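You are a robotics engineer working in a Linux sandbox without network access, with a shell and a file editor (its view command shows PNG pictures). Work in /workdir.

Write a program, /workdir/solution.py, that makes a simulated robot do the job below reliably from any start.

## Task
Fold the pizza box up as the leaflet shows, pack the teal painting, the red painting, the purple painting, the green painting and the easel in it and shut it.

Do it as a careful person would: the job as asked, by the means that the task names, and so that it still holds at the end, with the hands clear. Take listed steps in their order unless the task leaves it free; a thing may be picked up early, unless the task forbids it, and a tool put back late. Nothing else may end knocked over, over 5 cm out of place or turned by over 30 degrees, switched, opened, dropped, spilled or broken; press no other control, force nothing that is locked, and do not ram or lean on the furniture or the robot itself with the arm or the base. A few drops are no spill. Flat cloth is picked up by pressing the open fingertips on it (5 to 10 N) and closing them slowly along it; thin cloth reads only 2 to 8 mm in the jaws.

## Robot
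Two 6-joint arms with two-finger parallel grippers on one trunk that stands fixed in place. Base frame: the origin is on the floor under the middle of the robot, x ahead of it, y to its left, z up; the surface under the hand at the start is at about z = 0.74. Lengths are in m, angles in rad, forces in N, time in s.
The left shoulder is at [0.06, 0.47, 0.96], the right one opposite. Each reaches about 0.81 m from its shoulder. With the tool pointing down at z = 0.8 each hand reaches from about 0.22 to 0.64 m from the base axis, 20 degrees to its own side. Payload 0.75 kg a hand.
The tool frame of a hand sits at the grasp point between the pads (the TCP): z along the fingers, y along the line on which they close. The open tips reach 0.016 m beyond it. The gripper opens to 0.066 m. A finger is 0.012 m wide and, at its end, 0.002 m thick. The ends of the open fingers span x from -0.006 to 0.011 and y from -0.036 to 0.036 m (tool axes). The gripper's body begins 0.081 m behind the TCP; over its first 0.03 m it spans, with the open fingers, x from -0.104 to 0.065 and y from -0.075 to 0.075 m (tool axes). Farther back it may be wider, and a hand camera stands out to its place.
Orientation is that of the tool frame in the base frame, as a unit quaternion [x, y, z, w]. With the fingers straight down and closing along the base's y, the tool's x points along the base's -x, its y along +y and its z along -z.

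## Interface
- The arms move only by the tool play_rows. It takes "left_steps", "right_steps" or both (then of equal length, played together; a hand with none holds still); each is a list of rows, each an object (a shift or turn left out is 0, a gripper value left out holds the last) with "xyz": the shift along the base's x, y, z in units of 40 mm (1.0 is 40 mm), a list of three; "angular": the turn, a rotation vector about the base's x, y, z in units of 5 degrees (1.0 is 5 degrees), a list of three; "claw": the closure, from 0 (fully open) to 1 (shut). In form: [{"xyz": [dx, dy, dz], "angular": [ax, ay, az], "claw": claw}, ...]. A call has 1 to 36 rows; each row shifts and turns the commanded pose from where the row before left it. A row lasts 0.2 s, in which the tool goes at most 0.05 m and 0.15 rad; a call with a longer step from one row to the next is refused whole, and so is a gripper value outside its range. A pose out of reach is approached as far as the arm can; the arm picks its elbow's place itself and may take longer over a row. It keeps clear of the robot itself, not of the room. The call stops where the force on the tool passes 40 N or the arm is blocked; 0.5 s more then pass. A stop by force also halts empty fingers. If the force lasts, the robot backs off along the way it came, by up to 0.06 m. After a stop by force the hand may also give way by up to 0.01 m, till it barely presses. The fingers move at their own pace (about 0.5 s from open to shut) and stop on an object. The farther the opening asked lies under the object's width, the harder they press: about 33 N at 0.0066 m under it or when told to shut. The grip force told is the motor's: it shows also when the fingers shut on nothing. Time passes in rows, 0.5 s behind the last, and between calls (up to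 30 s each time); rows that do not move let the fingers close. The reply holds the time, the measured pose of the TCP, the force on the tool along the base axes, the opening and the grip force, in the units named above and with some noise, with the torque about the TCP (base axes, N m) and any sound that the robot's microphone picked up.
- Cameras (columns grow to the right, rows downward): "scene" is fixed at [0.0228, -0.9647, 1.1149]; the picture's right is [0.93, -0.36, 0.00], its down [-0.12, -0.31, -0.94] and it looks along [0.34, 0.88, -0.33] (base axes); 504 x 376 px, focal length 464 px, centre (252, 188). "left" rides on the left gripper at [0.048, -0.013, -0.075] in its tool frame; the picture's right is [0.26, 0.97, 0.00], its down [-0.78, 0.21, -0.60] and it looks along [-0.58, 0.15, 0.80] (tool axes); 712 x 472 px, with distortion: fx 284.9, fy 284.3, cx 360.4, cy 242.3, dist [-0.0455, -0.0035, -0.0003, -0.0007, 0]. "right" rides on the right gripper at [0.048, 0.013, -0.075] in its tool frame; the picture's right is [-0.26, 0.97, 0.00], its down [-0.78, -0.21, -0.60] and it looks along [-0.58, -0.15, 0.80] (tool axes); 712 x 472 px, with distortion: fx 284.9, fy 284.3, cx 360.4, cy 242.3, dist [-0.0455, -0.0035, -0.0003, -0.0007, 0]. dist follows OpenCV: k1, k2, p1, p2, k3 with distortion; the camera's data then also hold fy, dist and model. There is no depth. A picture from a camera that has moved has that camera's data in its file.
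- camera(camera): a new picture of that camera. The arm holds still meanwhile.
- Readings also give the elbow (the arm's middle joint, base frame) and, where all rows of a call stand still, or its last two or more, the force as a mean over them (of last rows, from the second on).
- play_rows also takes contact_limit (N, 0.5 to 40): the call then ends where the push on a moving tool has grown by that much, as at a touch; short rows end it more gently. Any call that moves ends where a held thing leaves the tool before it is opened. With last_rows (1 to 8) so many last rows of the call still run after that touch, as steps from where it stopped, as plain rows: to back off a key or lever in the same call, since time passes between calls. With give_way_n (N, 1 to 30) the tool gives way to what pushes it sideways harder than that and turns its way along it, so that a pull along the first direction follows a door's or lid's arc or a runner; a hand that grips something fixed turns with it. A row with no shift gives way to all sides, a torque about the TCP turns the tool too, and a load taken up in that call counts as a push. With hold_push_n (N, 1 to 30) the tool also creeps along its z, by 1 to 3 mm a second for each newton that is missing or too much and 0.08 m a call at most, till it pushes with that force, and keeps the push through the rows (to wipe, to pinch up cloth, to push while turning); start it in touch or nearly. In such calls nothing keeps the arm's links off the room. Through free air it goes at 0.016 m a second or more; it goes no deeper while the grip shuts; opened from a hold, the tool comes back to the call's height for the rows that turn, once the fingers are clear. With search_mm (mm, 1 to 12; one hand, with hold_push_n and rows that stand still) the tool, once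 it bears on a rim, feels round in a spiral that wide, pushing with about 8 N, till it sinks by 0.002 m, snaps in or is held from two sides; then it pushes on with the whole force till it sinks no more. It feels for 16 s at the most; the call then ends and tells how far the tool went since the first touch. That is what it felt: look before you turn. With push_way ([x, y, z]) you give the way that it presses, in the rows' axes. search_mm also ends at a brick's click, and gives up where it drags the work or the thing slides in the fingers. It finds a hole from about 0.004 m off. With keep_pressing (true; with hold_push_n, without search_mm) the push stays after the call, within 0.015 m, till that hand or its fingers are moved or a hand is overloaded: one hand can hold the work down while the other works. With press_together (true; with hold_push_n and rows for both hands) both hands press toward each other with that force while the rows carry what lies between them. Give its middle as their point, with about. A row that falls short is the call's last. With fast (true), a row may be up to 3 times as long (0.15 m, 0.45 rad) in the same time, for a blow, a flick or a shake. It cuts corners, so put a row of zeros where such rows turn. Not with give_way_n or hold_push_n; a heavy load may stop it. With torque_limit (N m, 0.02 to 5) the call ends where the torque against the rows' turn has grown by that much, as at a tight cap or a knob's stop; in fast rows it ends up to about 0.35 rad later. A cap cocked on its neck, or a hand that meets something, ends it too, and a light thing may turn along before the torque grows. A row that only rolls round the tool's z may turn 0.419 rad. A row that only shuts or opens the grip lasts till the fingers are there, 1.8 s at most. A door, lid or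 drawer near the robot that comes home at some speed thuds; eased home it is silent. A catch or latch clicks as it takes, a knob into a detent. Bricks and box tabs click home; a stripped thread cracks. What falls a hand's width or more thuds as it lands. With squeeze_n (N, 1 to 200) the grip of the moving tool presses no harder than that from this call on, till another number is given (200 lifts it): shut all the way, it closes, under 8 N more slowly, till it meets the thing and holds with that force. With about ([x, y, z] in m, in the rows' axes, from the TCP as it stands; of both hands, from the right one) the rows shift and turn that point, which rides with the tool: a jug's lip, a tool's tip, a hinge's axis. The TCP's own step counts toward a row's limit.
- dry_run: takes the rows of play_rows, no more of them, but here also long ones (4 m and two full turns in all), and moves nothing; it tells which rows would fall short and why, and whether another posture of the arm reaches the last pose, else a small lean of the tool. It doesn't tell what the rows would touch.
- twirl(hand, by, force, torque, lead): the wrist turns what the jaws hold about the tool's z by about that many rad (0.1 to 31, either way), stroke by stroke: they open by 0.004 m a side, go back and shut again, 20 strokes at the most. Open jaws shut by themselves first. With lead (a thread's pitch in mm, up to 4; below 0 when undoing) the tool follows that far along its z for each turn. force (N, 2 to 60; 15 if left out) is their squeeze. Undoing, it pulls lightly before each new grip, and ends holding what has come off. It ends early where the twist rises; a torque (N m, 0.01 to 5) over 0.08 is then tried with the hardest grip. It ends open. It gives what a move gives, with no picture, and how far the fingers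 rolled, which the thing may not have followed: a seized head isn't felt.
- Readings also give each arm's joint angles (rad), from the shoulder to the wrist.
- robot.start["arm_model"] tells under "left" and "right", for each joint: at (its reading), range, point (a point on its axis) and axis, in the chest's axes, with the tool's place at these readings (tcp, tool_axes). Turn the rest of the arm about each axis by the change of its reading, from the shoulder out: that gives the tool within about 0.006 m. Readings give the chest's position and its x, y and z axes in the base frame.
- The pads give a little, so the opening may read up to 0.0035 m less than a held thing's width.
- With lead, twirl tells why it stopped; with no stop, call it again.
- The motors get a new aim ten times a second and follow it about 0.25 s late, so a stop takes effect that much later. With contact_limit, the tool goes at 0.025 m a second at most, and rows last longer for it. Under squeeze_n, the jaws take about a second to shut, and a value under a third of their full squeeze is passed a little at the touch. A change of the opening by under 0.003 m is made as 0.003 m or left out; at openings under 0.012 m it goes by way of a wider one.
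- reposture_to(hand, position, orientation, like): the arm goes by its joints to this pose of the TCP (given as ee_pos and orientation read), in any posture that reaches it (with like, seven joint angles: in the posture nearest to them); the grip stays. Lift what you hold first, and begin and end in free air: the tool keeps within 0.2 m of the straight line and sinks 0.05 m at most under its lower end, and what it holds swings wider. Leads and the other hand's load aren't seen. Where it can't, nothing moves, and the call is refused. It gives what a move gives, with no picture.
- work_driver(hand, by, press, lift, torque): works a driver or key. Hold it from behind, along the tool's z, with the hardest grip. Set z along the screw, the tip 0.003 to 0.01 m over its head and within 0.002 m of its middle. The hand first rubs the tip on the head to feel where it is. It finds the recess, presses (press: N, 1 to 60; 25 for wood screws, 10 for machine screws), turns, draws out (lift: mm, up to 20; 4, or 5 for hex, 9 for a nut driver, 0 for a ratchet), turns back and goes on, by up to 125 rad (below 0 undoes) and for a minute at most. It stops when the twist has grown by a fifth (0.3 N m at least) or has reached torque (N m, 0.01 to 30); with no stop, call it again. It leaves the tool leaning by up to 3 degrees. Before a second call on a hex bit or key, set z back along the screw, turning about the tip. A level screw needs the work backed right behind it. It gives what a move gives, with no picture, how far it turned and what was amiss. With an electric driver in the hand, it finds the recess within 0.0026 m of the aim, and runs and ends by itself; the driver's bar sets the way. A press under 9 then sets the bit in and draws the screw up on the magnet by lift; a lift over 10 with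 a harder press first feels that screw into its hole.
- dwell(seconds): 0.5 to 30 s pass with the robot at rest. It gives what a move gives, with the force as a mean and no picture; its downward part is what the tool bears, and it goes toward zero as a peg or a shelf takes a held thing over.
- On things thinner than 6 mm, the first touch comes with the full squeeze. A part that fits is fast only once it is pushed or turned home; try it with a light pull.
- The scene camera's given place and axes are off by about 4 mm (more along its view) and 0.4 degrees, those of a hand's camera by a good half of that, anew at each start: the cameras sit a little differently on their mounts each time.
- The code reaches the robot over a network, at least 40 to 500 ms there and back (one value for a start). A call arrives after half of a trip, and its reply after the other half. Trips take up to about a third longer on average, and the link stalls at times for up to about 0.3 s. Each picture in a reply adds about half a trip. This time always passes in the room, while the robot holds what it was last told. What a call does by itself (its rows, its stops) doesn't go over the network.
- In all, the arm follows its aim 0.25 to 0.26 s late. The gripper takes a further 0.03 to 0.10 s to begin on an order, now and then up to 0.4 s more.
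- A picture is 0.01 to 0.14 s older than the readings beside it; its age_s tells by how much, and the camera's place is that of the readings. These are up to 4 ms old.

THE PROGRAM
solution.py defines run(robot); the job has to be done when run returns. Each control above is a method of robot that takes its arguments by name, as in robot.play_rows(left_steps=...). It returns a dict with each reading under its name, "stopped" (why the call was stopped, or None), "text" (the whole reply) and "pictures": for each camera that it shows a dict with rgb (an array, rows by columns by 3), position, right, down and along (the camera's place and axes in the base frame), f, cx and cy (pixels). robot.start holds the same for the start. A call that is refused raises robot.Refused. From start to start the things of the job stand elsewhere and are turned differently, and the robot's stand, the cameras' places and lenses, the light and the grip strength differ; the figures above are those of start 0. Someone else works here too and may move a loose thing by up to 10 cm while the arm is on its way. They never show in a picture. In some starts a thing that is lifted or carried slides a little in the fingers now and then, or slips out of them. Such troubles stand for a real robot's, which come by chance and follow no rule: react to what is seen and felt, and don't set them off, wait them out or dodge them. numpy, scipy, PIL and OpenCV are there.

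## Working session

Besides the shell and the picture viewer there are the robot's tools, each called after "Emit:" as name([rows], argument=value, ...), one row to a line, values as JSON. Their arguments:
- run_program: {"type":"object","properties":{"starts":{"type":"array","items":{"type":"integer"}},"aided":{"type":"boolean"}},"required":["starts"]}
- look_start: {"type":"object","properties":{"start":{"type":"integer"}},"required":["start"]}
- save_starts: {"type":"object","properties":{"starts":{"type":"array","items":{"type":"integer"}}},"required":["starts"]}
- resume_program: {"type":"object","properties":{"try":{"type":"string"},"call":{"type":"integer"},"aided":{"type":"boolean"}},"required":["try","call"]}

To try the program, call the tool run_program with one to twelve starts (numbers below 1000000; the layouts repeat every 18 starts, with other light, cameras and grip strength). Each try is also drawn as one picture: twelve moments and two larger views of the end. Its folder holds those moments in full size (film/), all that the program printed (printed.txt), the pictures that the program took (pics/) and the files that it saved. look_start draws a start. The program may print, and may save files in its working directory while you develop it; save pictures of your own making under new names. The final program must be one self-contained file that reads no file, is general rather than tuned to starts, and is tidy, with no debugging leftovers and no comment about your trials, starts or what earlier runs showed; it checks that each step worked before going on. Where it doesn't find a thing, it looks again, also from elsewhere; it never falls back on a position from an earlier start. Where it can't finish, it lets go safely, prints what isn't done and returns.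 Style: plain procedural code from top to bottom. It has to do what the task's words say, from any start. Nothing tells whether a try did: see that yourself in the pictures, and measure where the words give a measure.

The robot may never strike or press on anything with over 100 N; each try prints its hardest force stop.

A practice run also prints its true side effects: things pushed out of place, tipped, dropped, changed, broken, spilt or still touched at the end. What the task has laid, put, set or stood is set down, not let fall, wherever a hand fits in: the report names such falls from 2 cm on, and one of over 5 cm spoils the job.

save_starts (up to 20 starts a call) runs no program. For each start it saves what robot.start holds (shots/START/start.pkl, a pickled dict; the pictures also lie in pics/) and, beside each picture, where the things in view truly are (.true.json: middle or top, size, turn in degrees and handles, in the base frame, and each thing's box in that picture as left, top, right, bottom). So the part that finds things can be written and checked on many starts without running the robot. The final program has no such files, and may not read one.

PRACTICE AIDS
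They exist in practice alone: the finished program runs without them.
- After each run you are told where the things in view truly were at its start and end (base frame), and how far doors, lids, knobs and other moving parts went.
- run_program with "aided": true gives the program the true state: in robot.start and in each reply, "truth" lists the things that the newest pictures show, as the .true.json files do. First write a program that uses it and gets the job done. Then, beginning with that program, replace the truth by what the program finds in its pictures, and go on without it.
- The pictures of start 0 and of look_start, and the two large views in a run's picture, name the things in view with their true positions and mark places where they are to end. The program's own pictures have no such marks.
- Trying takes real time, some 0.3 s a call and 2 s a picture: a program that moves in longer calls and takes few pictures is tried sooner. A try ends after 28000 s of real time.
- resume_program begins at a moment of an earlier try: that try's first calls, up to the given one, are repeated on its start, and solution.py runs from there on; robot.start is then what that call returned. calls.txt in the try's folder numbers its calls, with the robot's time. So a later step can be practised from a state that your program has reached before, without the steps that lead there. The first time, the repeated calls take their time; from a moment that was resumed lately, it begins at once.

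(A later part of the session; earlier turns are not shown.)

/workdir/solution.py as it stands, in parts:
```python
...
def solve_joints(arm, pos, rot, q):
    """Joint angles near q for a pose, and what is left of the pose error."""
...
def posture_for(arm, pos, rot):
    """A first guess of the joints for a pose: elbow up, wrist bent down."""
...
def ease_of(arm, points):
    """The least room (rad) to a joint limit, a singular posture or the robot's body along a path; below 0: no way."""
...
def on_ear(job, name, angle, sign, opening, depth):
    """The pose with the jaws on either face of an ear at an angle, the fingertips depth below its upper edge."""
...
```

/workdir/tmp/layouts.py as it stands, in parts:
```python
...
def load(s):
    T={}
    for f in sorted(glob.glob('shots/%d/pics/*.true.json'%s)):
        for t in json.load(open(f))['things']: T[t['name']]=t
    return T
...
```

```bash
cd /workdir && cat src/e_fold.py
```

```text
# ---------------------------------------------------------------- folding flaps

WIDTHS = {"side": 0.0482, "wing": 0.0392, "flap": 0.0407, "top": 0.053, "front": 0.053}


def width_of(name):
    return WIDTHS[name.split()[-1]]


def crease_frame(job, name, along):
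    """At a point of a crease (along: mm in the flat blank): the point on the card's inner face, the direction
    out toward the panel as if it were not folded, and the parent's inner normal."""
    panel = PANELS[name]
    rot, shift = panel_frames(job.place, job.folds)[panel.parent]
    point = panel.pivot + np.abs(panel.axis) * along / 1000 + [0, 0, CARD / 2]
    return rot @ point + shift, rot @ np.cross(EZ, panel.axis), rot[:, 2]


def across(out, up, lean, sign, pitch=0.0, skew=0.0):
    """Tool rotation with the jaws closing along out (the tool's y times sign), the hand leaning inward by lean
    and along the crease by pitch. skew turns the low corner of the outer fingertip inward."""
    rot = deg(up, -skew * sign * np.sign(pitch)) @ np.column_stack([np.cross(sign * out, -up), sign * out, -up])
    return deg(np.cross(out, up), lean) @ rot @ deg(EY, pitch)


def tip_lever(rot, finger, opening):
    """From the TCP to the inner edge of a fingertip (finger: +1 or -1 along the tool's y), where that is lowest."""
    return rot @ [0.004 - 0.005 * np.clip(rot[2, 0] / 0.1, -1, 1), finger * opening / 2, TIP]


def by_finger(point, rot, finger, opening, force=np.zeros(3)):
    """The pose that puts a fingertip at a point, where it pushes with a force."""
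    lever = tip_lever(rot, finger, opening)
    return pose(point - lever, rot, opening, np.r_[force, np.cross(lever, force)])


def bend_for(rest):
    """How far a crease has to be bent to come to rest at an angle."""
    return rest / 0.66 + 11


def jaw_for(width, inset, angle, lean):
    """The opening at which the outer finger holds a flap at an angle, the inner one standing inset from the crease."""
    angle, lean = np.radians([angle, lean])
    edge = np.array([inset + width * np.cos(angle) + CARD / 2 * np.sin(angle),
                     width * np.sin(angle) - CARD / 2 * (1 + np.cos(angle))])
    by_edge = edge @ [np.cos(lean), np.sin(lean)] - 0.087 * max(edge @ [-np.sin(lean), np.cos(lean)], 0)
    if angle - lean < 1:
        return by_edge
    return max(by_edge, (CARD / 2 * (1 + np.cos(angle)) + inset * np.sin(angle)) / np.sin(angle - lean))


def stance(job, name, along, inset, hold):
    """Where the right hand's inner fingertip stands on a flap's parent, the outer one being beyond the flap."""
    crease, out, up = crease_frame(job, name, along)
    return SimpleNamespace(tip=crease - inset * out, out=out, up=up, hold=hold, trim=0.0, drag=0.0, lean=0.0)


def at(stand, lean, opening, press=0.0, push=0.0, height=0.0, roll=0):
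    """The pose in a stance; the hand presses down and pushes inward with the given forces. roll: the lean's trend."""
    force = -(min(press - roll * stand.drag, press + 3, 24) + stand.trim * min(press / 10, 1)) * stand.up - push * stand.out
    return by_finger(stand.tip + height * stand.up, across(stand.out, stand.up, lean, *stand.hold, 4), -stand.hold[0],
                     opening, force)


def anchor(job, stand):
    """Moves the stance to where the inner fingertip has come to stand, and notes the hand's lean."""
    arm = job.arms["right"]
    pos, rot = true_pose(arm)
    slip = pos + tip_lever(rot, -stand.hold[0], arm.opening) - stand.tip
    stand.tip = stand.tip + slip - (slip @ stand.up) * stand.up
    stand.lean = np.degrees(np.arctan2(rot[:, 2] @ stand.out, -rot[:, 2] @ stand.up))


def trim(job, stand, press):
    """Corrects the downward force of a roll by the reading, which has to stay clear of the robot's force stop."""
    force = job.arms["right"].force
    wanted = min(press - stand.drag, np.sqrt(max(30 ** 2 - force[:2] @ force[:2], 300)))
    stand.trim = np.clip(stand.trim + 0.5 * (wanted - force[2]), -12, 12)


def best_hold(job, name, paths_for):
    """The way round of the jaws and the pitch of the hand that leave the right arm most room."""
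    options = []
    for pitch in (0, -10, 10, -20, 20, -30, 30):
        for sign in (1, -1):
            room = ease_of(job.arms["right"], paths_for((sign, pitch)))
            options.append((min(room, 0.25) - abs(pitch) / 300 + room / 100, room, sign, pitch))
        if max(options)[0] > 0.25:
            break
    if max(options)[1] < 0:
        raise Failed("the %s is out of reach" % name)
    return max(options)[2:]


def with_jaws(path, opening=None, less=0.0):
    """The same poses with another jaw command."""
    return [pose(p.pos, p.rot, max(p.opening - less, 0) if opening is None else opening, p.wrench) for p in path]


def late_jaws(path):
    """The jaws answer sooner than the arm, so they get their commands a row later."""
    return [pose(p.pos, p.rot, q.opening, p.wrench) for p, q in zip(path + path[-1:], path[:1] + path)]


def press_down(job, stand, lean, opening, press, clear):
    """Sets the inner fingertip on the parent."""
    above, ways = at(stand, lean, opening, height=0.005), [at(stand, lean, opening, height=h) for h in (clear, clear / 2)]
    for way in ways:
        way.pos += min(clear / 6, 0.008) * stand.out
    move(job, "right", *ways, above, step=0.01)
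    settle(job, "right", above)
    move(job, "right", at(stand, lean, opening), *[at(stand, lean, opening, press)] * 2, step=0.004, free=False)
    stand.drag = friction_at(job.arms["right"], stand.tip, at(stand, 5, opening), at(stand, 20, opening))[2]
    say2(job, "down")


def let_go(job, stand, lean, opening, clear):
    """Lets a flap spring back while the inner fingertip still holds the box down, and lifts the hand off."""
    arm = job.arms["right"]
    for _ in range(2):
        anchor(job, stand)
        start = at(stand, stand.lean, min(arm.opening + 0.003, JAW), 15, roll=-1)
        path = [start] + between(start, at(stand, lean, opening, 13, roll=-1), 0.0025)
        if play(job, {"right": late_jaws(path + between(path[-1], at(stand, lean, opening), 0.005))}, free=False):
            break
    pos, rot = true_pose(arm)
    move(job, "right", pose(pos + 0.003 * EZ, rot, arm.opening), pose(pos + clear * unit(EZ - rot[:, 2]), rot, arm.opening),
         step=0.012, squeeze_n=200)
    say2(job, "up")


def span_of(width, inset, angle, lean):
    """The opening, and the flap's angle, after a roll to lean if the flap's edge does not slip on the finger."""
    lean, rise = np.radians(lean), width * np.sin(np.radians(angle))
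    bend = np.arcsin(min((rise + inset * np.sin(lean)) / width, 0.93))
    return inset * np.cos(lean) + width * np.cos(bend), np.degrees(bend + lean)


def pry_stroke(job, name, along, hold, stages):
    """Lifts a flap that lies flat, or nearly: the outer fingertip takes its edge along by friction.
    stages: (lean, squeeze) of the parts of the roll. Returns how far the flap was bent."""
    arm, width, angle, lean, press, push = job.arms["right"], width_of(name), job.folds[name], -3.0, 24, 4
    stand = stance(job, name, along, JAW - 0.004 - width * np.cos(np.radians(angle)), hold)
    press_down(job, stand, lean, JAW, 8, width * np.sin(np.radians(angle)) + 0.012)
    stand.tip = stand.tip - 0.003 * stand.out
    play(job, {"right": with_jaws([at(stand, lean, JAW - 0.005, 8, 3)] * 4, JAW - 0.007)}, free=False, squeeze_n=8)
    anchor(job, stand)
    path = [at(stand, lean, arm.opening, share * press, share * push) for share in (0.6, 0.85, 1, 1)]
    play(job, {"right": with_jaws(path, JAW - 0.007)}, free=False)
    inset, bent = arm.opening - width * np.cos(np.radians(angle)), angle
    for end, squeeze in stages:
        path = [at(stand, k, span_of(width, inset, angle, k + 3)[0], press, push, roll=min((k + 3) / 2, 1))
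                for k in np.r_[lean, lean, np.arange(lean, end, 1.0 if end < 15 else 1.4), end, end, end]]
        done = play(job, {"right": with_jaws(path, less=0.014)}, free=False, squeeze_n=squeeze)
        say2(job, "roll %d" % end)
        if not done or arm.opening < path[-1].opening - 0.011:
            break
        trim(job, stand, 28)
        lean, bent = end, span_of(width, arm.opening - width * np.cos(np.radians(angle)), angle, end + 3)[1]
    else:
        path = [at(stand, k, arm.opening, 16, 2, roll=-1) for k in np.linspace(lean, lean / 3, 6)]
        play(job, {"right": with_jaws(path, arm.opening - 0.004)}, free=False, squeeze_n=6)
    let_go(job, stand, lean / 3, JAW, 0.045)
    return bent


def lift_stroke(job, name, along, hold):
    """One fingertip presses on the parent, the other finger lies against the flap's edge, and the hand rolls inward."""
    arm, width, angle, lean, press = job.arms["right"], width_of(name), job.folds[name], 40, 18
    rise, inset = width * np.sin(np.radians(angle)), min(JAW - 0.005 - jaw_for(width, 0, angle, 0), 0.024)
    opening = min(jaw_for(width, inset, angle, 0) + 0.005, JAW)
    stand = stance(job, name, along, inset, hold)
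    press_down(job, stand, -1, opening, press - 3, rise + 0.012)
    play(job, {"right": with_jaws([at(stand, -1, opening - 0.004, press, 2)] * 5, opening - 0.012)}, free=False, squeeze_n=6)
    inset = arm.opening - width * np.cos(np.radians(angle))
    path = [at(stand, k, span_of(width, inset, angle, k)[0], press, 3, roll=np.clip(k / 2, 0, 1))
            for k in np.r_[-1, np.arange(0, lean + 1, 2.5)]]
    path = [pose(p.pos, p.rot, p.opening - np.interp(index, [5, 12], [0.006, 0.003]), p.wrench) for index, p in enumerate(path)]
    play(job, {"right": path}, free=False, squeeze_n=10)
    say2(job, "lift %.0f" % (path[-1].opening * 1e3))
    let_go(job, stand, lean - 15, min(max(inset + width + 0.002, arm.opening + 0.004), JAW), 0.05)


def hook_stroke(job, name, along, hold, goal):
    """With one fingertip on the parent, the other pulls the standing flap over to the goal angle."""
    width, angle, lean, press = width_of(name), job.folds[name], 42, 18
    inset = min(JAW - 0.005 - jaw_for(width, 0, angle, 0), width)
    opening = min(jaw_for(width, inset, angle, 0) + 0.005, JAW)
    stand = stance(job, name, along, inset, hold)
    press_down(job, stand, 0, opening, press, width + 0.012)
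    stages = [(lean * min(1.3 * t, 1), angle + t * (goal - angle), t < 0.8) for t in np.linspace(0, 1, 25)[1:]]
    path = [at(stand, k, min(jaw_for(width, inset, bent, k), opening), press, roll=roll) for k, bent, roll in stages]
    play(job, {"right": late_jaws(path)}, free=False)
    say2(job, "hook %.0f op %.1f" % (goal, path[-1].opening * 1e3))
    if "near" in name: take_reply(job, job.robot.dwell(seconds=8)); say2(job, "dwell")
    let_go(job, stand, 15, min(jaw_for(width, inset, 68, 15), JAW), 0.06)


def flap_hold(job, name, along, target):
    def trial(hold):
        near, far = stance(job, name, along, 0.012, hold), stance(job, name, along, width_of(name), hold)
        return [at(near, 0, JAW, height=0.08), at(near, -4, JAW), at(near, 40, 0.05)] + [at(far, 38, 0.025)] * (target > 55)

    return best_hold(job, name, trial)


def raise_flap(job, name, along, target):
    """Lifts a flap in strokes, and over-bends it, until it rests at the target angle."""
    hold, goal, last = flap_hold(job, name, along, target), 0, -1
    print("--", name, hold)
    for _ in range(12):
        swing(job, "right", at(stance(job, name, along, 0.012, hold), 0, JAW, height=0.09))
        locate(job, "right", name)
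        angle = job.folds[name]
        if angle > target - 5:
            return
        if _ > 1 and angle < last + 0.5: raise Failed("no progress")
        last = angle
        if angle < 3:
            pry_stroke(job, name, along, hold, ((0.5, 8), (7, 11), (16, 10)))
        elif angle < 20:
            pry_stroke(job, name, along, hold, ((2, 7), (11, 9), (21, 8), (32, 6)))
        elif angle < 44:
            lift_stroke(job, name, along, hold)
        else:
            goal = goal + min(target - angle, 8) / 0.66 if goal else bend_for(target) + 5
            hook_stroke(job, name, along, hold, goal)
    raise Failed("the %s did not stay up" % name)


def on_panel(job, name, along, angle, reach, hold, opening, press=0.0):
    """The pose with the jaws on either face of a flap at an angle, the fingertips reach from the crease."""
    crease, out, up = crease_frame(job, name, along)
    rot = across(out, up, angle - 90, *hold)
    radial = reach * (np.cos(np.radians(angle)) * out + np.sin(np.radians(angle)) * up)
    lever = rot @ [0.004, 0, TIP]
    return pose(crease - up * CARD / 2 + radial - lever, rot, opening, np.r_[-press * EZ, np.cross(lever - radial, -press * EZ)])


def moved(job, place):
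    """The job as it would be with the box at another place."""
    return SimpleNamespace(**{**vars(job), "place": np.array(place, float)})


def carry_box(job, name, along, place):
    """Takes the box by a standing flap and slides it to a place (x, y, yaw)."""
    width, angle = width_of(name), np.clip(job.folds[name], 75, 95)
    stops = [moved(job, job.place + t * (place - job.place)) for t in np.linspace(0, 1, 5)]

    def grip(stop, hold, opening, reach=width - 0.02):
        return on_panel(stop, name, along, angle, reach, hold, opening)

    hold = best_hold(job, name, lambda hold: [grip(job, hold, 0, width + 0.02)] + [grip(stop, hold, 0) for stop in stops])
    swing(job, "right", grip(job, hold, 0.045, width + 0.03))
    move(job, "right", grip(job, hold, 0.045), step=0.012)
    play(job, {"right": [grip(job, hold, 0.0)] * 4}, free=False, squeeze_n=25)
    move(job, "right", *[grip(stop, hold, 0.0) for stop in stops[1:]], step=0.01, free=False)
    move(job, "right", grip(stops[-1], hold, 0.04), grip(stops[-1], hold, 0.04, width + 0.03), step=0.01)
    job.place = np.array(place, float)


def leaning(arm, tip, tilt, opening=0.0, force=np.zeros(3), heading=None):
    """A pose with the shut fingertips at a point and the hand tilted back toward its shoulder."""
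    away = tip - arm.points[1]
    heading = np.degrees(np.arctan2(away[1], away[0])) if heading is None else heading
    return by_finger(tip, deg(EZ, heading) @ deg(EY, -tilt) @ DOWN, 0, opening, force)


def least_tilt(arm, tips, least=10, most=45):
    for tilt in range(least, most + 1, 5):
        if ease_of(arm, [leaning(arm, tip, tilt) for tip in tips]) > 0.12:
            return tilt
    raise Failed("the %s arm cannot reach the box" % arm.hand)


def hold_down(job, hand, tip, press):
    """Presses the box to the table with the shut fingertips."""
    arm = job.arms[hand]
    tilt = least_tilt(arm, [tip, tip + 0.08 * EZ])
    swing(job, hand, leaning(arm, tip + 0.08 * EZ, tilt))
    move(job, hand, leaning(arm, tip + 0.005 * EZ, tilt), step=0.012)
    move(job, hand, leaning(arm, tip, tilt), leaning(arm, tip, tilt, force=-press * EZ), step=0.004, free=False)
    say2(job, "hold tilt %d" % tilt, hand)


def lift_off(job, hand, height=0.08):
    arm = job.arms[hand]
    pos, rot = true_pose(arm)
    move(job, hand, pose(pos + 0.002 * EZ, rot, arm.opening), pose(pos + height * EZ, rot, arm.opening), step=0.012)


def on_ear(job, name, angle, sign, opening, depth):
    """The pose with the jaws on either face of an ear at an angle, the fingertips depth below its upper edge."""
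    side = 1 if "far" in name else -1
    crease, out, up = crease_frame(job, name, side * (142.8 - 1000 * depth))
    upward = side * np.cross(out, up) * (1 if "front" in name else -1)
    radial, normal = np.array([[np.cos(np.radians(angle)), np.sin(np.radians(angle))],
                               [-np.sin(np.radians(angle)), np.cos(np.radians(angle))]]) @ [out, up]
    rot = np.column_stack([np.cross(sign * normal, -upward), sign * normal, -upward])
    return by_finger(crease - up * CARD / 2 + 0.031 * radial, rot, 0, opening)


def fold_ear(job, name, goal):
    """Takes an ear by its faces and turns it in to the goal angle, and back to where it will rest."""
    arm, start = job.arms["right"], job.folds[name]
    room, sign = max((ease_of(arm, [on_ear(job, name, start, sign, 0, -0.04)] + [
        on_ear(job, name, angle, sign, 0, 0.016) for angle in np.linspace(start, goal, 5)]), sign) for sign in (1, -1))
    if room < 0:
        raise Failed("the %s is out of reach" % name)
    swing(job, "right", on_ear(job, name, start, sign, 0.036, -0.04))
    move(job, "right", on_ear(job, name, start, sign, 0.036, 0.016), step=0.012)
    play(job, {"right": [on_ear(job, name, start, sign, 0.0, 0.016)] * 4}, free=False, squeeze_n=25)
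    say2(job, "pinch %d %.2f" % (sign, room))
    play(job, {"right": [on_ear(job, name, angle, sign, 0.0, 0.016) for angle in np.r_[np.arange(start, goal, 5), goal, goal]]},
         free=False)
    say2(job, "turned")
    back = np.r_[np.arange(goal, 85, -6), 85]
    play(job, {"right": [on_ear(job, name, angle, sign, 0.0, 0.016) for angle in back]
               + [on_ear(job, name, 83, sign, 0.024, 0.016)] * 3}, free=False, squeeze_n=200)
    move(job, "right", on_ear(job, name, 83, sign, 0.024, -0.04), step=0.012)
    say2(job, "off")
```

View /workdir/start0/pics/000_scene.png

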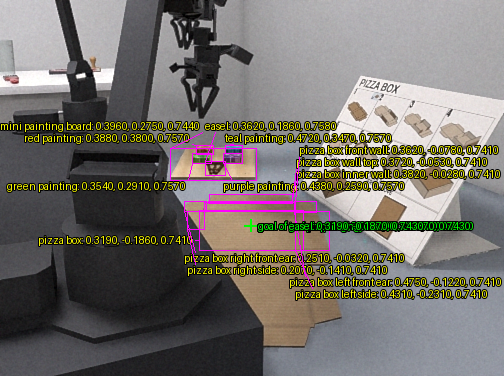

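```bash
cd /workdir && ls runs | tail -12 && ls runs/046_start16 runs/046_start16/film runs/046_start16/pics | head -60 && ls tmp dev shots | head -120 && cat runs/046_start16/printed.txt | tail -30
```

```text
035_start5
036_start5
037_start5
038_start16
039_start16
040_start16
041_start16
042_start16
043_start16
044_start16
045_start16
046_start16
runs/046_start16:
calls.txt
ck_sides.pkl
cks.pkl
film
film.png
log.pkl
pics
printed.txt
solution.py
views.pkl

runs/046_start16/film:
00_360s.png
01_380s.png
02_380s.png
03_400s.png
04_425s.png
05_448s.png
06_448s.png
07_472s.png
08_497s.png
09_526s.png
10_526s.png
11_548s.png

runs/046_start16/pics:
183_right.json
183_right.png
185_right.json
185_right.png
198_right.json
198_right.png
214_right.json
214_right.png
228_right.json
228_right.png
239_right.json
239_right.png
248_right.json
248_right.png
257_right.json
257_right.png
261_right.json
261_right.png
dev:
boxm.py
e1.py
e2.py
e3.py
kin.py
x1.py
x10.py
x11.py
x12.py
x13.py
x14.py
x15.py
x16.py
x17.py
x18.py
x2.py
x3.py
x4.py
x5.py
x6.py
x7.py
x8.py
x9.py

shots:
0
1
10
11
12
13
14
15
16
17
2
3
4
5
6
7
8
9

tmp:
a.png
b.png
ba.pkl
ba.py
c.png
calib.pkl
calib.py
cam.py
ck51.pkl
e_fold_old.py
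fr.py
kfit.py
lag.py
lag2.py
lag3.py
layouts.png
layouts.py
m_left_0.png
m_left_1.png
m_right_0.png
m_right_1.png
m_scene_0.png
m_scene_1.png
mont.py
port.py
rect.py
stiff.py
stiff2.py
stiff3.py
153 roll 0 [-87 -0 2.4][-144 -1 2.8] op57 gf8 F[-6 -4 26] 412 -244 741 yaw 1 | fs=74 ns=4
154 roll 7 [-87 -0 2.3][-143 -1 8.7] op57 gf9 F[-8 -4 27] 412 -244 741 yaw 1 | fs=74 ns=11
155 roll 16 [-87 -0 2.4][-141 -1 16.8] op56 gf8 F[-11 -6 32] 412 -244 741 yaw 1 | fs=74 ns=21
158 up [-84 -0 47.2][-149 -1 53.5] op66 gf0 F[1 1 -7] 414 -244 742 yaw 1 | fs=74 ns=7
164 down [-84 -0 3.1][-149 -0 -0.0] op65 gf0 F[0 -1 4] 414 -244 742 yaw 1 | fs=74 ns=7
167 roll 2 [-89 0 2.3][-144 0 4.1] op54 gf4 F[-6 -3 22] 414 -244 741 yaw 1 | fs=74 ns=13
168 roll 11 [-89 0 2.7][-142 -0 12.2] op54 gf8 F[-7 -3 28] 414 -244 741 yaw 1 | fs=74 ns=22
169 roll 21 [-89 0 2.4][-138 -0 20.4] op52 gf9 F[-12 -6 34] 414 -244 741 yaw 1 | fs=74 ns=34
  STOP 170 stopped in row 11 (right hand): the force on the tool passed its limit at 51 N (the readin
170 roll 32 [-89 0 3.4][-137 -0 29.6] op54 gf0 F[4 2 6] 415 -243 741 yaw 1 | fs=74 ns=17
172 up [-86 -1 44.3][-151 -1 51.2] op65 gf0 F[0 1 -6] 416 -243 742 yaw 1 | fs=74 ns=17
176 down [-81 -0 3.2][-146 -0 -0.1] op65 gf0 F[1 -0 8] 416 -243 742 yaw 1 | fs=74 ns=17
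179 roll 2 [-88 0 2.4][-140 -0 3.9] op52 gf5 F[-5 -2 24] 415 -243 741 yaw 1 | fs=74 ns=22
180 roll 11 [-88 0 2.4][-138 -0 11.4] op51 gf6 F[-7 -3 27] 415 -243 741 yaw 1 | fs=74 ns=33
181 roll 21 [-87 0 2.6][-134 -0 19.6] op50 gf7 F[-11 -5 37] 415 -243 741 yaw 1 | fs=74 ns=45
182 roll 32 [-87 -0 2.8][-128 -1 27.4] op48 gf6 F[-16 -7 31] 416 -243 741 yaw 1 | ffe=-1 fs=74 ns=58
185 up [-93 1 47.3][-158 1 59.4] op66 gf0 F[0 1 -7] 429 -243 742 yaw 0 | fs=74 ns=27
191 down [-79 -1 2.4][-145 -1 1.6] op66 gf0 F[1 1 10] 429 -243 741 yaw 0 | fs=74 ns=27
193 lift 45 [-79 -2 2.9][-112 -1 29.3] op42 gf0 F[-15 -10 31] 428 -243 741 yaw 0 | ffe=-1 fs=73 ns=87
195 up [-70 -2 51.8][-129 -2 79.6] op65 gf0 F[0 1 -7] 428 -243 742 yaw 1 | ffe=-1 fs=73 ns=43
199 down [-72 -1 2.3][-137 -1 1.5] op65 gf1 F[6 6 10] 428 -243 741 yaw 1 | fs=73 ns=43
201 lift 31 [-73 -2 2.9][-95 -2 20.4] op28 gf0 F[-16 -9 30] 426 -243 741 yaw 1 | ffe=-1 fs=73 ns=112
203 up [-62 -2 52.8][-122 -1 80.3] op66 gf0 F[1 1 -5] 426 -243 742 yaw 1 | ffe=-1 fs=73 ns=58
207 down [-60 -1 2.1][-126 -2 2.1] op66 gf1 F[-0 -1 20] 426 -243 741 yaw 1 | ffe=-1 fs=73 ns=58
208 hook 130 op 29.3 [-60 -1 2.8][-81 -1 21.6] op28 gf0 F[-12 -8 28] 425 -243 741 yaw 1 | ffe=-1 fs=73 ns=128
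209 dwell [-60 -1 2.8][-81 -1 21.6] op28 gf0 F[-10 -6 27] 426 -243 741 yaw 1 | ffe=-1 fs=73 ns=128
211 up [-53 0 63.0][-114 1 78.3] op62 gf0 F[1 2 -6] 426 -242 742 yaw 1 | ffe=-1 fs=73 ns=75
CHECKPOINT sides call 213 t 538 box 426 -242 742 yaw 1 tilt 0 | fs=73 ns=75
216 hold tilt 15 [-47 167 6.0][-47 167 6.0] op0 gf26 F[2 -3 15] 426 -242 742 yaw 1 | ffe=-1 fs=73 ns=75
FAILED the far front ear is out of reach
```

View /workdir/runs/046_start16/film.png

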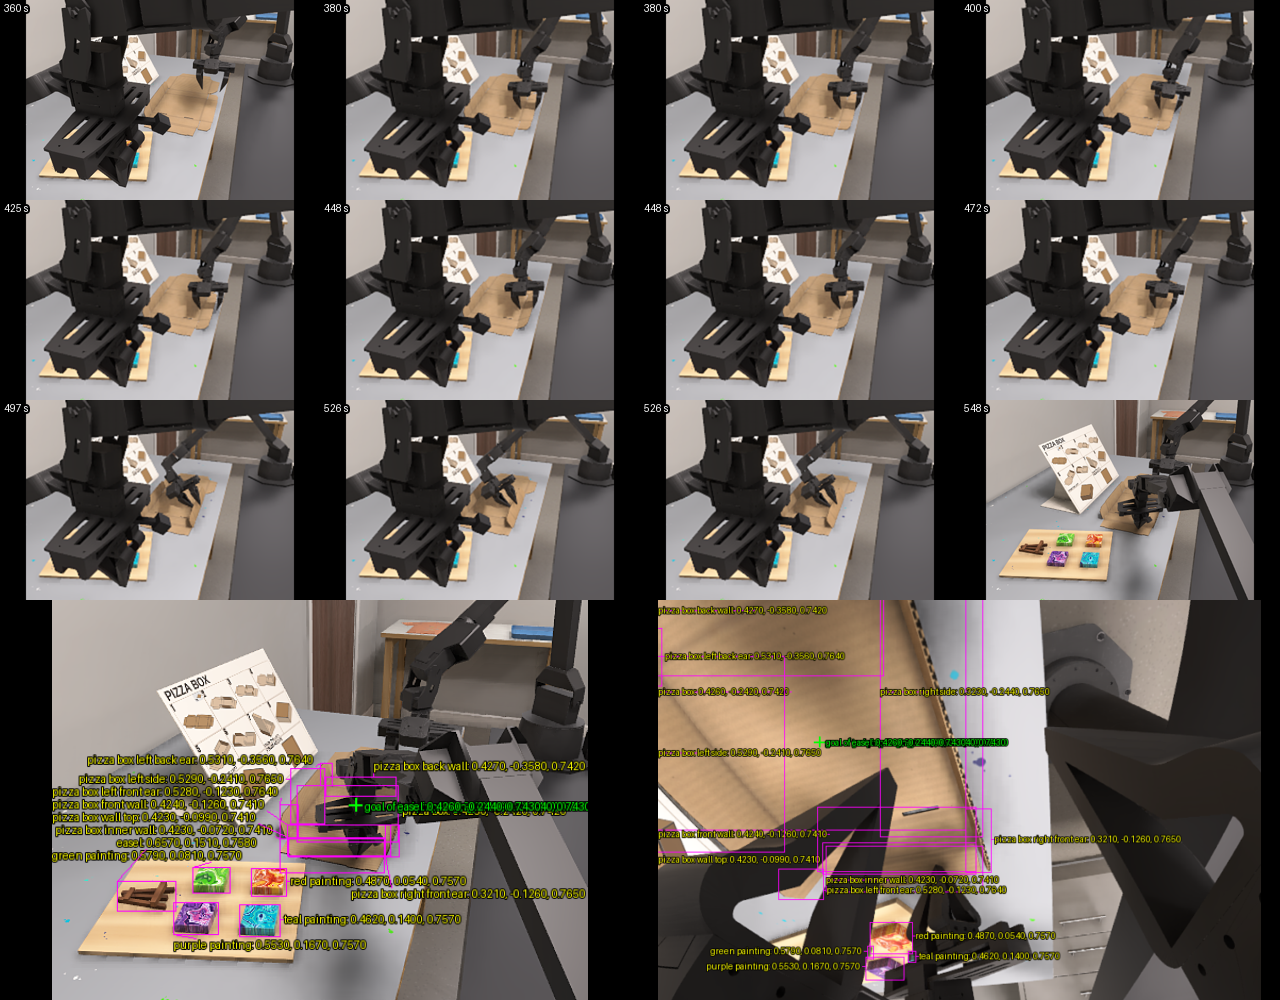

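```bash
cd /workdir && ls pics tmp | tr '\n' ' '; cat tmp/layouts.py; python3 -c "
import json
t=json.load(open('shots/16/pics/000_scene.true.json')) if True else None
print(json.dumps(t)[:3000])"
```

```text
pics:  tmp: a.png b.png ba.pkl ba.py c.png calib.pkl calib.py cam.py ck51.pkl e_fold_old.py fr.py kfit.py lag.py lag2.py lag3.py layouts.png layouts.py m_left_0.png m_left_1.png m_right_0.png m_right_1.png m_scene_0.png m_scene_1.png mont.py port.py rect.py stiff.py stiff2.py stiff3.py import sys,pickle,json,glob
sys.path.insert(0,'/workdir')
from solution import *
def load(s):
    T={}
    for f in sorted(glob.glob('shots/%d/pics/*.true.json'%s)):
        for t in json.load(open(f))['things']: T[t['name']]=t
    return T
if __name__=='__main__':
  tiles=[]
  for s in range(18):
    T=load(s); im=np.full((230,380,3),255,np.uint8); sc=280
    P=lambda p:(int(150-p[1]*sc),int(228-p[0]*sc))
    def poly(pts,c,fill=False):
        a=np.array([P(p) for p in pts],np.int32)
        cv2.fillPoly(im,[a],c) if fill else cv2.polylines(im,[a],True,c)
    for y in (0.47,-0.47):
        for r in (0.6,0.7): cv2.circle(im,P((0.06,y)),int(r*sc),(200,200,200))
    cv2.line(im,P((0.2,0.5)),P((0.2,-0.8)),(220,220,255)); cv2.line(im,P((0,0)),P((0.8,0)),(220,220,255))
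    if 'pizza box' in T:
        b=T['pizza box']; pl=np.r_[b['centre'][:2],np.radians(b['yaw']%360-180)]; R,t=box_frame(pl)
        for p in PANELS.values(): poly(p.outline@R[:2,:2].T+t[:2],(30,90,160))
    for n,t in T.items():
        if 'pizza' in n or 'size' not in t: continue
        R=deg(EZ,t['yaw'])[:2,:2]; c=np.array(t.get('centre',t.get('top')))[:2]
        poly(np.array([[1,1],[1,-1],[-1,-1],[-1,1]])*np.array(t['size'][:2])/2@R.T+c,(0,0,0) if 'leaf' in n else (0,150,0) if 'board' in n else (200,0,0))
    cv2.putText(im,str(s),(5,15),0,0.5,(0,0,0)); cv2.rectangle(im,(0,0),(379,229),(0,0,0)); tiles.append(im)
    print(s,[ (n,t.get('centre'),t.get('yaw'),t.get('size')) for n,t in T.items() if n in('box leaflet',) or 'board' in n], set(T)-{n for n in T if 'pizza' in n or 'painting' in n or 'easel' in n or 'leaflet' in n})
  cv2.imwrite('tmp/a.png',np.vstack([np.hstack(tiles[i:i+3]) for i in range(0,18,3)]))
{"time_s": 0.0, "things": [{"name": "pizza box", "centre": [0.383, -0.211, 0.741], "size": [0.193, 0.183, 0.003], "yaw": -171.0, "tilt": 0, "foot_top_z": [0.74, 0.743], "box": [248, 184, 345, 237]}, {"name": "teal painting", "centre": [0.462, 0.14, 0.757], "size": [0.05, 0.05, 0.016], "yaw": -74.0, "tilt": 0, "foot_top_z": [0.749, 0.765], "box": [176, 286, 214, 316]}, {"name": "pizza box inside", "top": [0.384, -0.213, 0.743], "size": [0.166, 0.146], "yaw": -171.0}, {"name": "red painting", "centre": [0.487, 0.054, 0.757], "size": [0.05, 0.05, 0.016], "yaw": -73.0, "tilt": 0, "foot_top_z": [0.749, 0.765], "box": [187, 252, 220, 278]}, {"name": "purple painting", "centre": [0.553, 0.167, 0.757], "size": [0.05, 0.05, 0.016], "yaw": -75.0, "tilt": 0, "foot_top_z": [0.749, 0.765], "box": [114, 284, 156, 314]}, {"name": "green painting", "centre": [0.579, 0.081, 0.757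], "size": [0.05, 0.05, 0.016], "yaw": -72.0, "tilt": 0, "foot_top_z": [0.749, 0.765], "box": [132, 251, 167, 275]}, {"name": "easel", "centre": [0.657, 0.151, 0.758], "size": [0.052, 0.08, 0.018], "yaw": -74.0, "tilt": 0, "foot_top_z": [0.749, 0.767], "box": [61, 264, 116, 292]}, {"name": "pizza box front wall", "centre": [0.366, -0.097, 0.741], "moves": "turns", "axis": [0.99, 0.15, 0.0], "pivot": [0.369, -0.121, 0.741], "now": -0.0, "shut_open": [90.0, 0.0], "box": [242, 226, 345, 252]}, {"name": "pizza box wall top", "centre": [0.362, -0.07, 0.741], "moves": "turns", "axis": [0.99, 0.15, 0.0], "pivot": [0.362, -0.073, 0.741], "now": -0.0, "shut_open": [90.0, 0.0], "box": [244, 240, 343, 252]}, {"name": "pizza box left side", "centre": [0.503, -0.193, 0.741], "moves": "turns", "axis": [0.15, -0.99, 0.0], "pivot": [0.479, -0.197, 0.741], "now": 0.0, "shut_open": [90.0, 0.0], "box": [225, 183, 262, 226]}, {"name": "pizza box right side", "centre": [0.264, -0.23, 0.741], "moves": "turns", "axis": [-0.15, 0.99, 0.0], "pivot": [0.288, -0.226, 0.741], "now": 0.0, "shut_open": [90.0, 0.0], "box": [344, 192, 369, 239]}, {"name": "pizza box inner wall", "centre": [0.358, -0.043, 0.741], "handles": [[0.355, -0.028, 0.741]], "moves": "turns", "axis": [0.99, 0.15, 0.0], "pivot": [0.361, -0.067, 0.741], "now": 0.0, "shut_open": [90.0, 0.0], "box": [240, 242, 342, 269]}, {"name": "pizza box back wall", "centre": [0.401, -0.326, 0.741], "moves": "turns", "axis": [-0.99, -0.15, 0.0], "pivot": [0.397, -0.302, 0.741], "now": -0.0, "shut_open": [90.0, 0.0], "box": [263, 175, 345, 192]}, {"name": "pizza box left front ear", "centre": [0.485, -0.077, 0.741], "handles": [[0.472, -0.056, 0.741]], "moves": "turns", "axis": [0.99, 0.15, 0.0], "pivot": [0.49, -0.106, 0.741], "now": -0.0, "shut_open":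 [90.0, 0.0], "box": [221, 223, 246, 243]}, {"name": "pizza box right front ear", "centre": [0.246, -0.114, 0.741], "handles": [[0.247, -0.09, 0.741]], "moves": "turns", "axis": [0.99, 0.15, 0.0], "pivot": [0.25, -0.143, 0.741], "now": -0.0, "shut_open": [90.0, 0.0], "box": [346, 235, 369, 256]}, {"name": "pizza box
```

```bash
cd /workdir && cat dev/x18.py; cat > tmp/off.py <<'EOF'
import sys,pickle
sys.path.insert(0,'/workdir')
from solution import *
def ck(run,call):
    d=pickle.loads(pickle.load(open('/workdir/runs/%s/cks.pkl'%run,'rb'))[call])
    return SimpleNamespace(**d[0])
EOF
cat > tmp/t1.py <<'EOF'
from off import *
np.set_printoptions(precision=2)
job=ck('046_start16',216); arm=job.arms['right']
print(job.place,job.folds)
for name in ('far front ear','far back ear','near front ear','near back ear'):
  for sign in (1,-1):
    for a in (0,45,90,140):
        p=on_ear(job,name,a,sign,0,0.016)
        q,miss=solve_joints(arm,p.pos,p.rot,posture_for(arm,p.pos,p.rot))
        print(name,sign,a,p.pos,'z',p.rot[:,2],np.degrees(q).round(),round(miss,4),round(ease_of(arm,[p]),2))
EOF
cd tmp && python3 t1.py
```

```text
def test(job,name,hold,squeeze,press,push,along=0,lean=-3.0,rate=1.0):
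    h='right'; arm=job.arms[h]
    swing(job,h,at(stance(job,name,along,0.012,hold),0,JAW,height=0.06)); locate(job,h)
    print('--',name,hold,squeeze,press,push,'start %.1f'%job.folds[name])
    stand = stance(job, name, along, JAW - 0.0045 - width_of(name), hold)
    press_down(job, stand, lean, JAW, 8, 0.012)
    stand.tip = stand.tip - 0.003 * stand.out
    play(job, {"right": with_jaws([at(stand, lean, JAW - 0.005, 8, 3)] * 5, JAW - 0.008)}, free=False, squeeze_n=8)
    anchor(job, stand); opening = arm.opening
    path = [at(stand, lean, opening, p, p * push / press) for p in (14, 20, press, press, press, press)]
    play(job, {"right": with_jaws(path[:3], JAW - 0.008) + with_jaws(path[3:], 0)}, free=False, squeeze_n=8)
    trim(job, stand); say2(job,'sq'); opening = arm.opening
    for k in (lean, lean+2, lean+4, lean+6, lean+6):
        play(job, {"right": with_jaws([at(stand, kk, opening, press, push) for kk in (k-1 if k>lean else k,k)], 0)}, free=False, squeeze_n=squeeze); say2(job,'k%.0f'%k)
        if arm.opening<opening-0.015: break
    let_go(job, stand, 3, JAW, 0.04)
def tstr():
    b = DEV.truth["pizza box"]
    return "box %.0f %.0f | ns %.1f" % (*(np.array(b["centre"][:2]) * 1e3), DEV.truth["pizza box right side"]["now"])
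def experiment(job):
    test(job,'near side',(1,0),13,26,6)
    test(job,'near side',(1,10),13,26,6)
    test(job,'near side',(-1,0),13,26,6)
[ 0.42 -0.25  0.  ] {'front': 0.0, 'top': -0.0, 'inner': -0.0, 'back': -0.0, 'lid': 0.0, 'flap': 0.0, 'far side': 73.4, 'far front ear': -1.1, 'far back ear': -1.2, 'far wing': 0.0, 'near side': 75.0, 'near front ear': 0.1, 'near back ear': 0.0, 'near wing': 0.0}
far front ear 1 0 [ 0.53 -0.12  0.79] z [-0.29 -0.   -0.96] [ 33.  67.  19.   9. 101. -56.] 0.1781 -1.18
far front ear 1 45 [ 0.5  -0.13  0.79] z [-0.29 -0.   -0.96] [  34.   70.   19.    9.  102. -100.] 0.0699 -1.07
far front ear 1 90 [ 0.49 -0.16  0.8 ] z [-0.29 -0.   -0.96] [  32.   60.   43.    9.   91. -149.] 0.0 0.17
far front ear 1 140 [ 0.51 -0.19  0.79] z [-0.29 -0.   -0.96] [ 29.  59.  46.   8.  89. 158.] 0.0 0.19
far front ear -1 0 [ 0.53 -0.13  0.79] z [-0.29 -0.   -0.96] [ 33.  69.  19.   9. 101. 123.] 0.1775 -1.18
far front ear -1 45 [ 0.51 -0.14  0.79] z [-0.29 -0.   -0.96] [ 33.  70.   2.  10. 119.  82.] 0.1143 -1.11
far front ear -1 90 [ 0.5  -0.16  0.79] z [-0.29 -0.   -0.96] [32. 63. 39.  9. 93. 31.] 0.0 0.13
far front ear -1 140 [ 0.51 -0.18  0.79] z [-0.29 -0.   -0.96] [ 29.  62.  41.   8.  92. -22.] 0.0 0.14
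far back ear 1 0 [ 0.53 -0.36  0.79] z [-0.29 -0.   -0.96] [ 12.  51.  65.   3.  81. -80.] 0.0 0.34
far back ear 1 45 [ 0.51 -0.36  0.79] z [-0.29 -0.   -0.96] [ 13.  46.  73.   4.  78. -34.] 0.0 0.42
far back ear 1 90 [ 0.5  -0.33  0.79] z [-0.29 -0.   -0.96] [15. 45. 74.  4. 77. 13.] 0.0 0.44
far back ear 1 140 [ 0.51 -0.31  0.79] z [-0.29 -0.   -0.96] [17. 49. 67.  5. 80. 66.] 0.0 0.37
far back ear -1 0 [ 0.53 -0.37  0.79] z [-0.29 -0.   -0.96] [ 11.  50.  65.   3.  81. 100.] 0.0 0.35
far back ear -1 45 [ 0.51 -0.36  0.79] z [-0.29 -0.   -0.96] [ 12.  44.  75.   3.  77. 146.] 0.0 0.45
far back ear -1 90 [ 0.49 -0.33  0.8 ] z [-0.29 -0.   -0.96] [  15.   43.   76.    4.   76. -166.] 0.0 0.15
far back ear -1 140 [ 0.51 -0.3   0.79] z [-0.29 -0.   -0.96] [  18.   48.   68.    5.   80. -114.] 0.0 0.39
near front ear 1 0 [ 0.31 -0.13  0.79] z [ 0.26  0.   -0.97] [ 59.  27. 110. -22.  37. 166.] 0.0 0.16
near front ear 1 45 [ 0.34 -0.14  0.79] z [ 0.26  0.   -0.97] [  56.   28.  108.  -21.   38. -154.] 0.0 0.37
near front ear 1 90 [ 0.34 -0.16  0.79] z [ 0.26  0.   -0.97] [  53.   26.  111.  -21.   36. -111.] 0.0 0.48
near front ear 1 140 [ 0.33 -0.18  0.79] z [ 0.26  0.   -0.97] [ 52.  23. 118. -22.  32. -60.] 0.0 0.42
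near front ear -1 0 [ 0.31 -0.12  0.79] z [ 0.26  0.   -0.97] [ 60.  28. 108. -21.  38. -14.] 0.0 0.5
near front ear -1 45 [ 0.34 -0.13  0.79] z [ 0.26  0.   -0.97] [ 56.  28. 106. -20.  39.  26.] 0.0 0.5
near front ear -1 90 [ 0.35 -0.16  0.8 ] z [ 0.26  0.   -0.97] [ 52.  26. 110. -20.  37.  67.] 0.0 0.49
near front ear -1 140 [ 0.34 -0.19  0.79] z [ 0.26  0.   -0.97] [ 51.  22. 118. -22.  32. 119.] 0.0 0.41
near back ear 1 0 [ 0.31 -0.37  0.79] z [ 0.26  0.   -0.97] [ 26.   7. 147. -29.  13. 144.] 0.0 0.08
near back ear 1 45 [ 0.34 -0.36  0.79] z [ 0.26  0.   -0.97] [ 25.   9. 141. -22.  17.  90.] 0.0 0.15
near back ear 1 90 [ 0.35 -0.33  0.8 ] z [ 0.26  0.   -0.97] [ 29.  11. 137. -21.  20.  48.] 0.0 0.2
near back ear 1 140 [ 0.34 -0.3   0.79] z [ 0.26  0.   -0.97] [ 36.  13. 136. -25.  21.   8.] 0.0 0.22
near back ear -1 0 [ 0.31 -0.36  0.79] z [ 0.26  0.   -0.97] [ 28.   8. 147. -30.  14. -34.] 0.0 0.1
near back ear -1 45 [ 0.34 -0.36  0.79] z [ 0.26  0.   -0.97] [ 26.   9. 142. -24.  17. -87.] 0.0 0.14
near back ear -1 90 [ 0.35 -0.34  0.79] z [ 0.26  0.   -0.97] [  30.   11.  138.  -23.   19. -130.] 0.0 0.19
near back ear -1 140 [ 0.33 -0.31  0.79] z [ 0.26  0.   -0.97] [ 36.  12. 137. -26.  20. 175.] 0.2276 -1.23
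```

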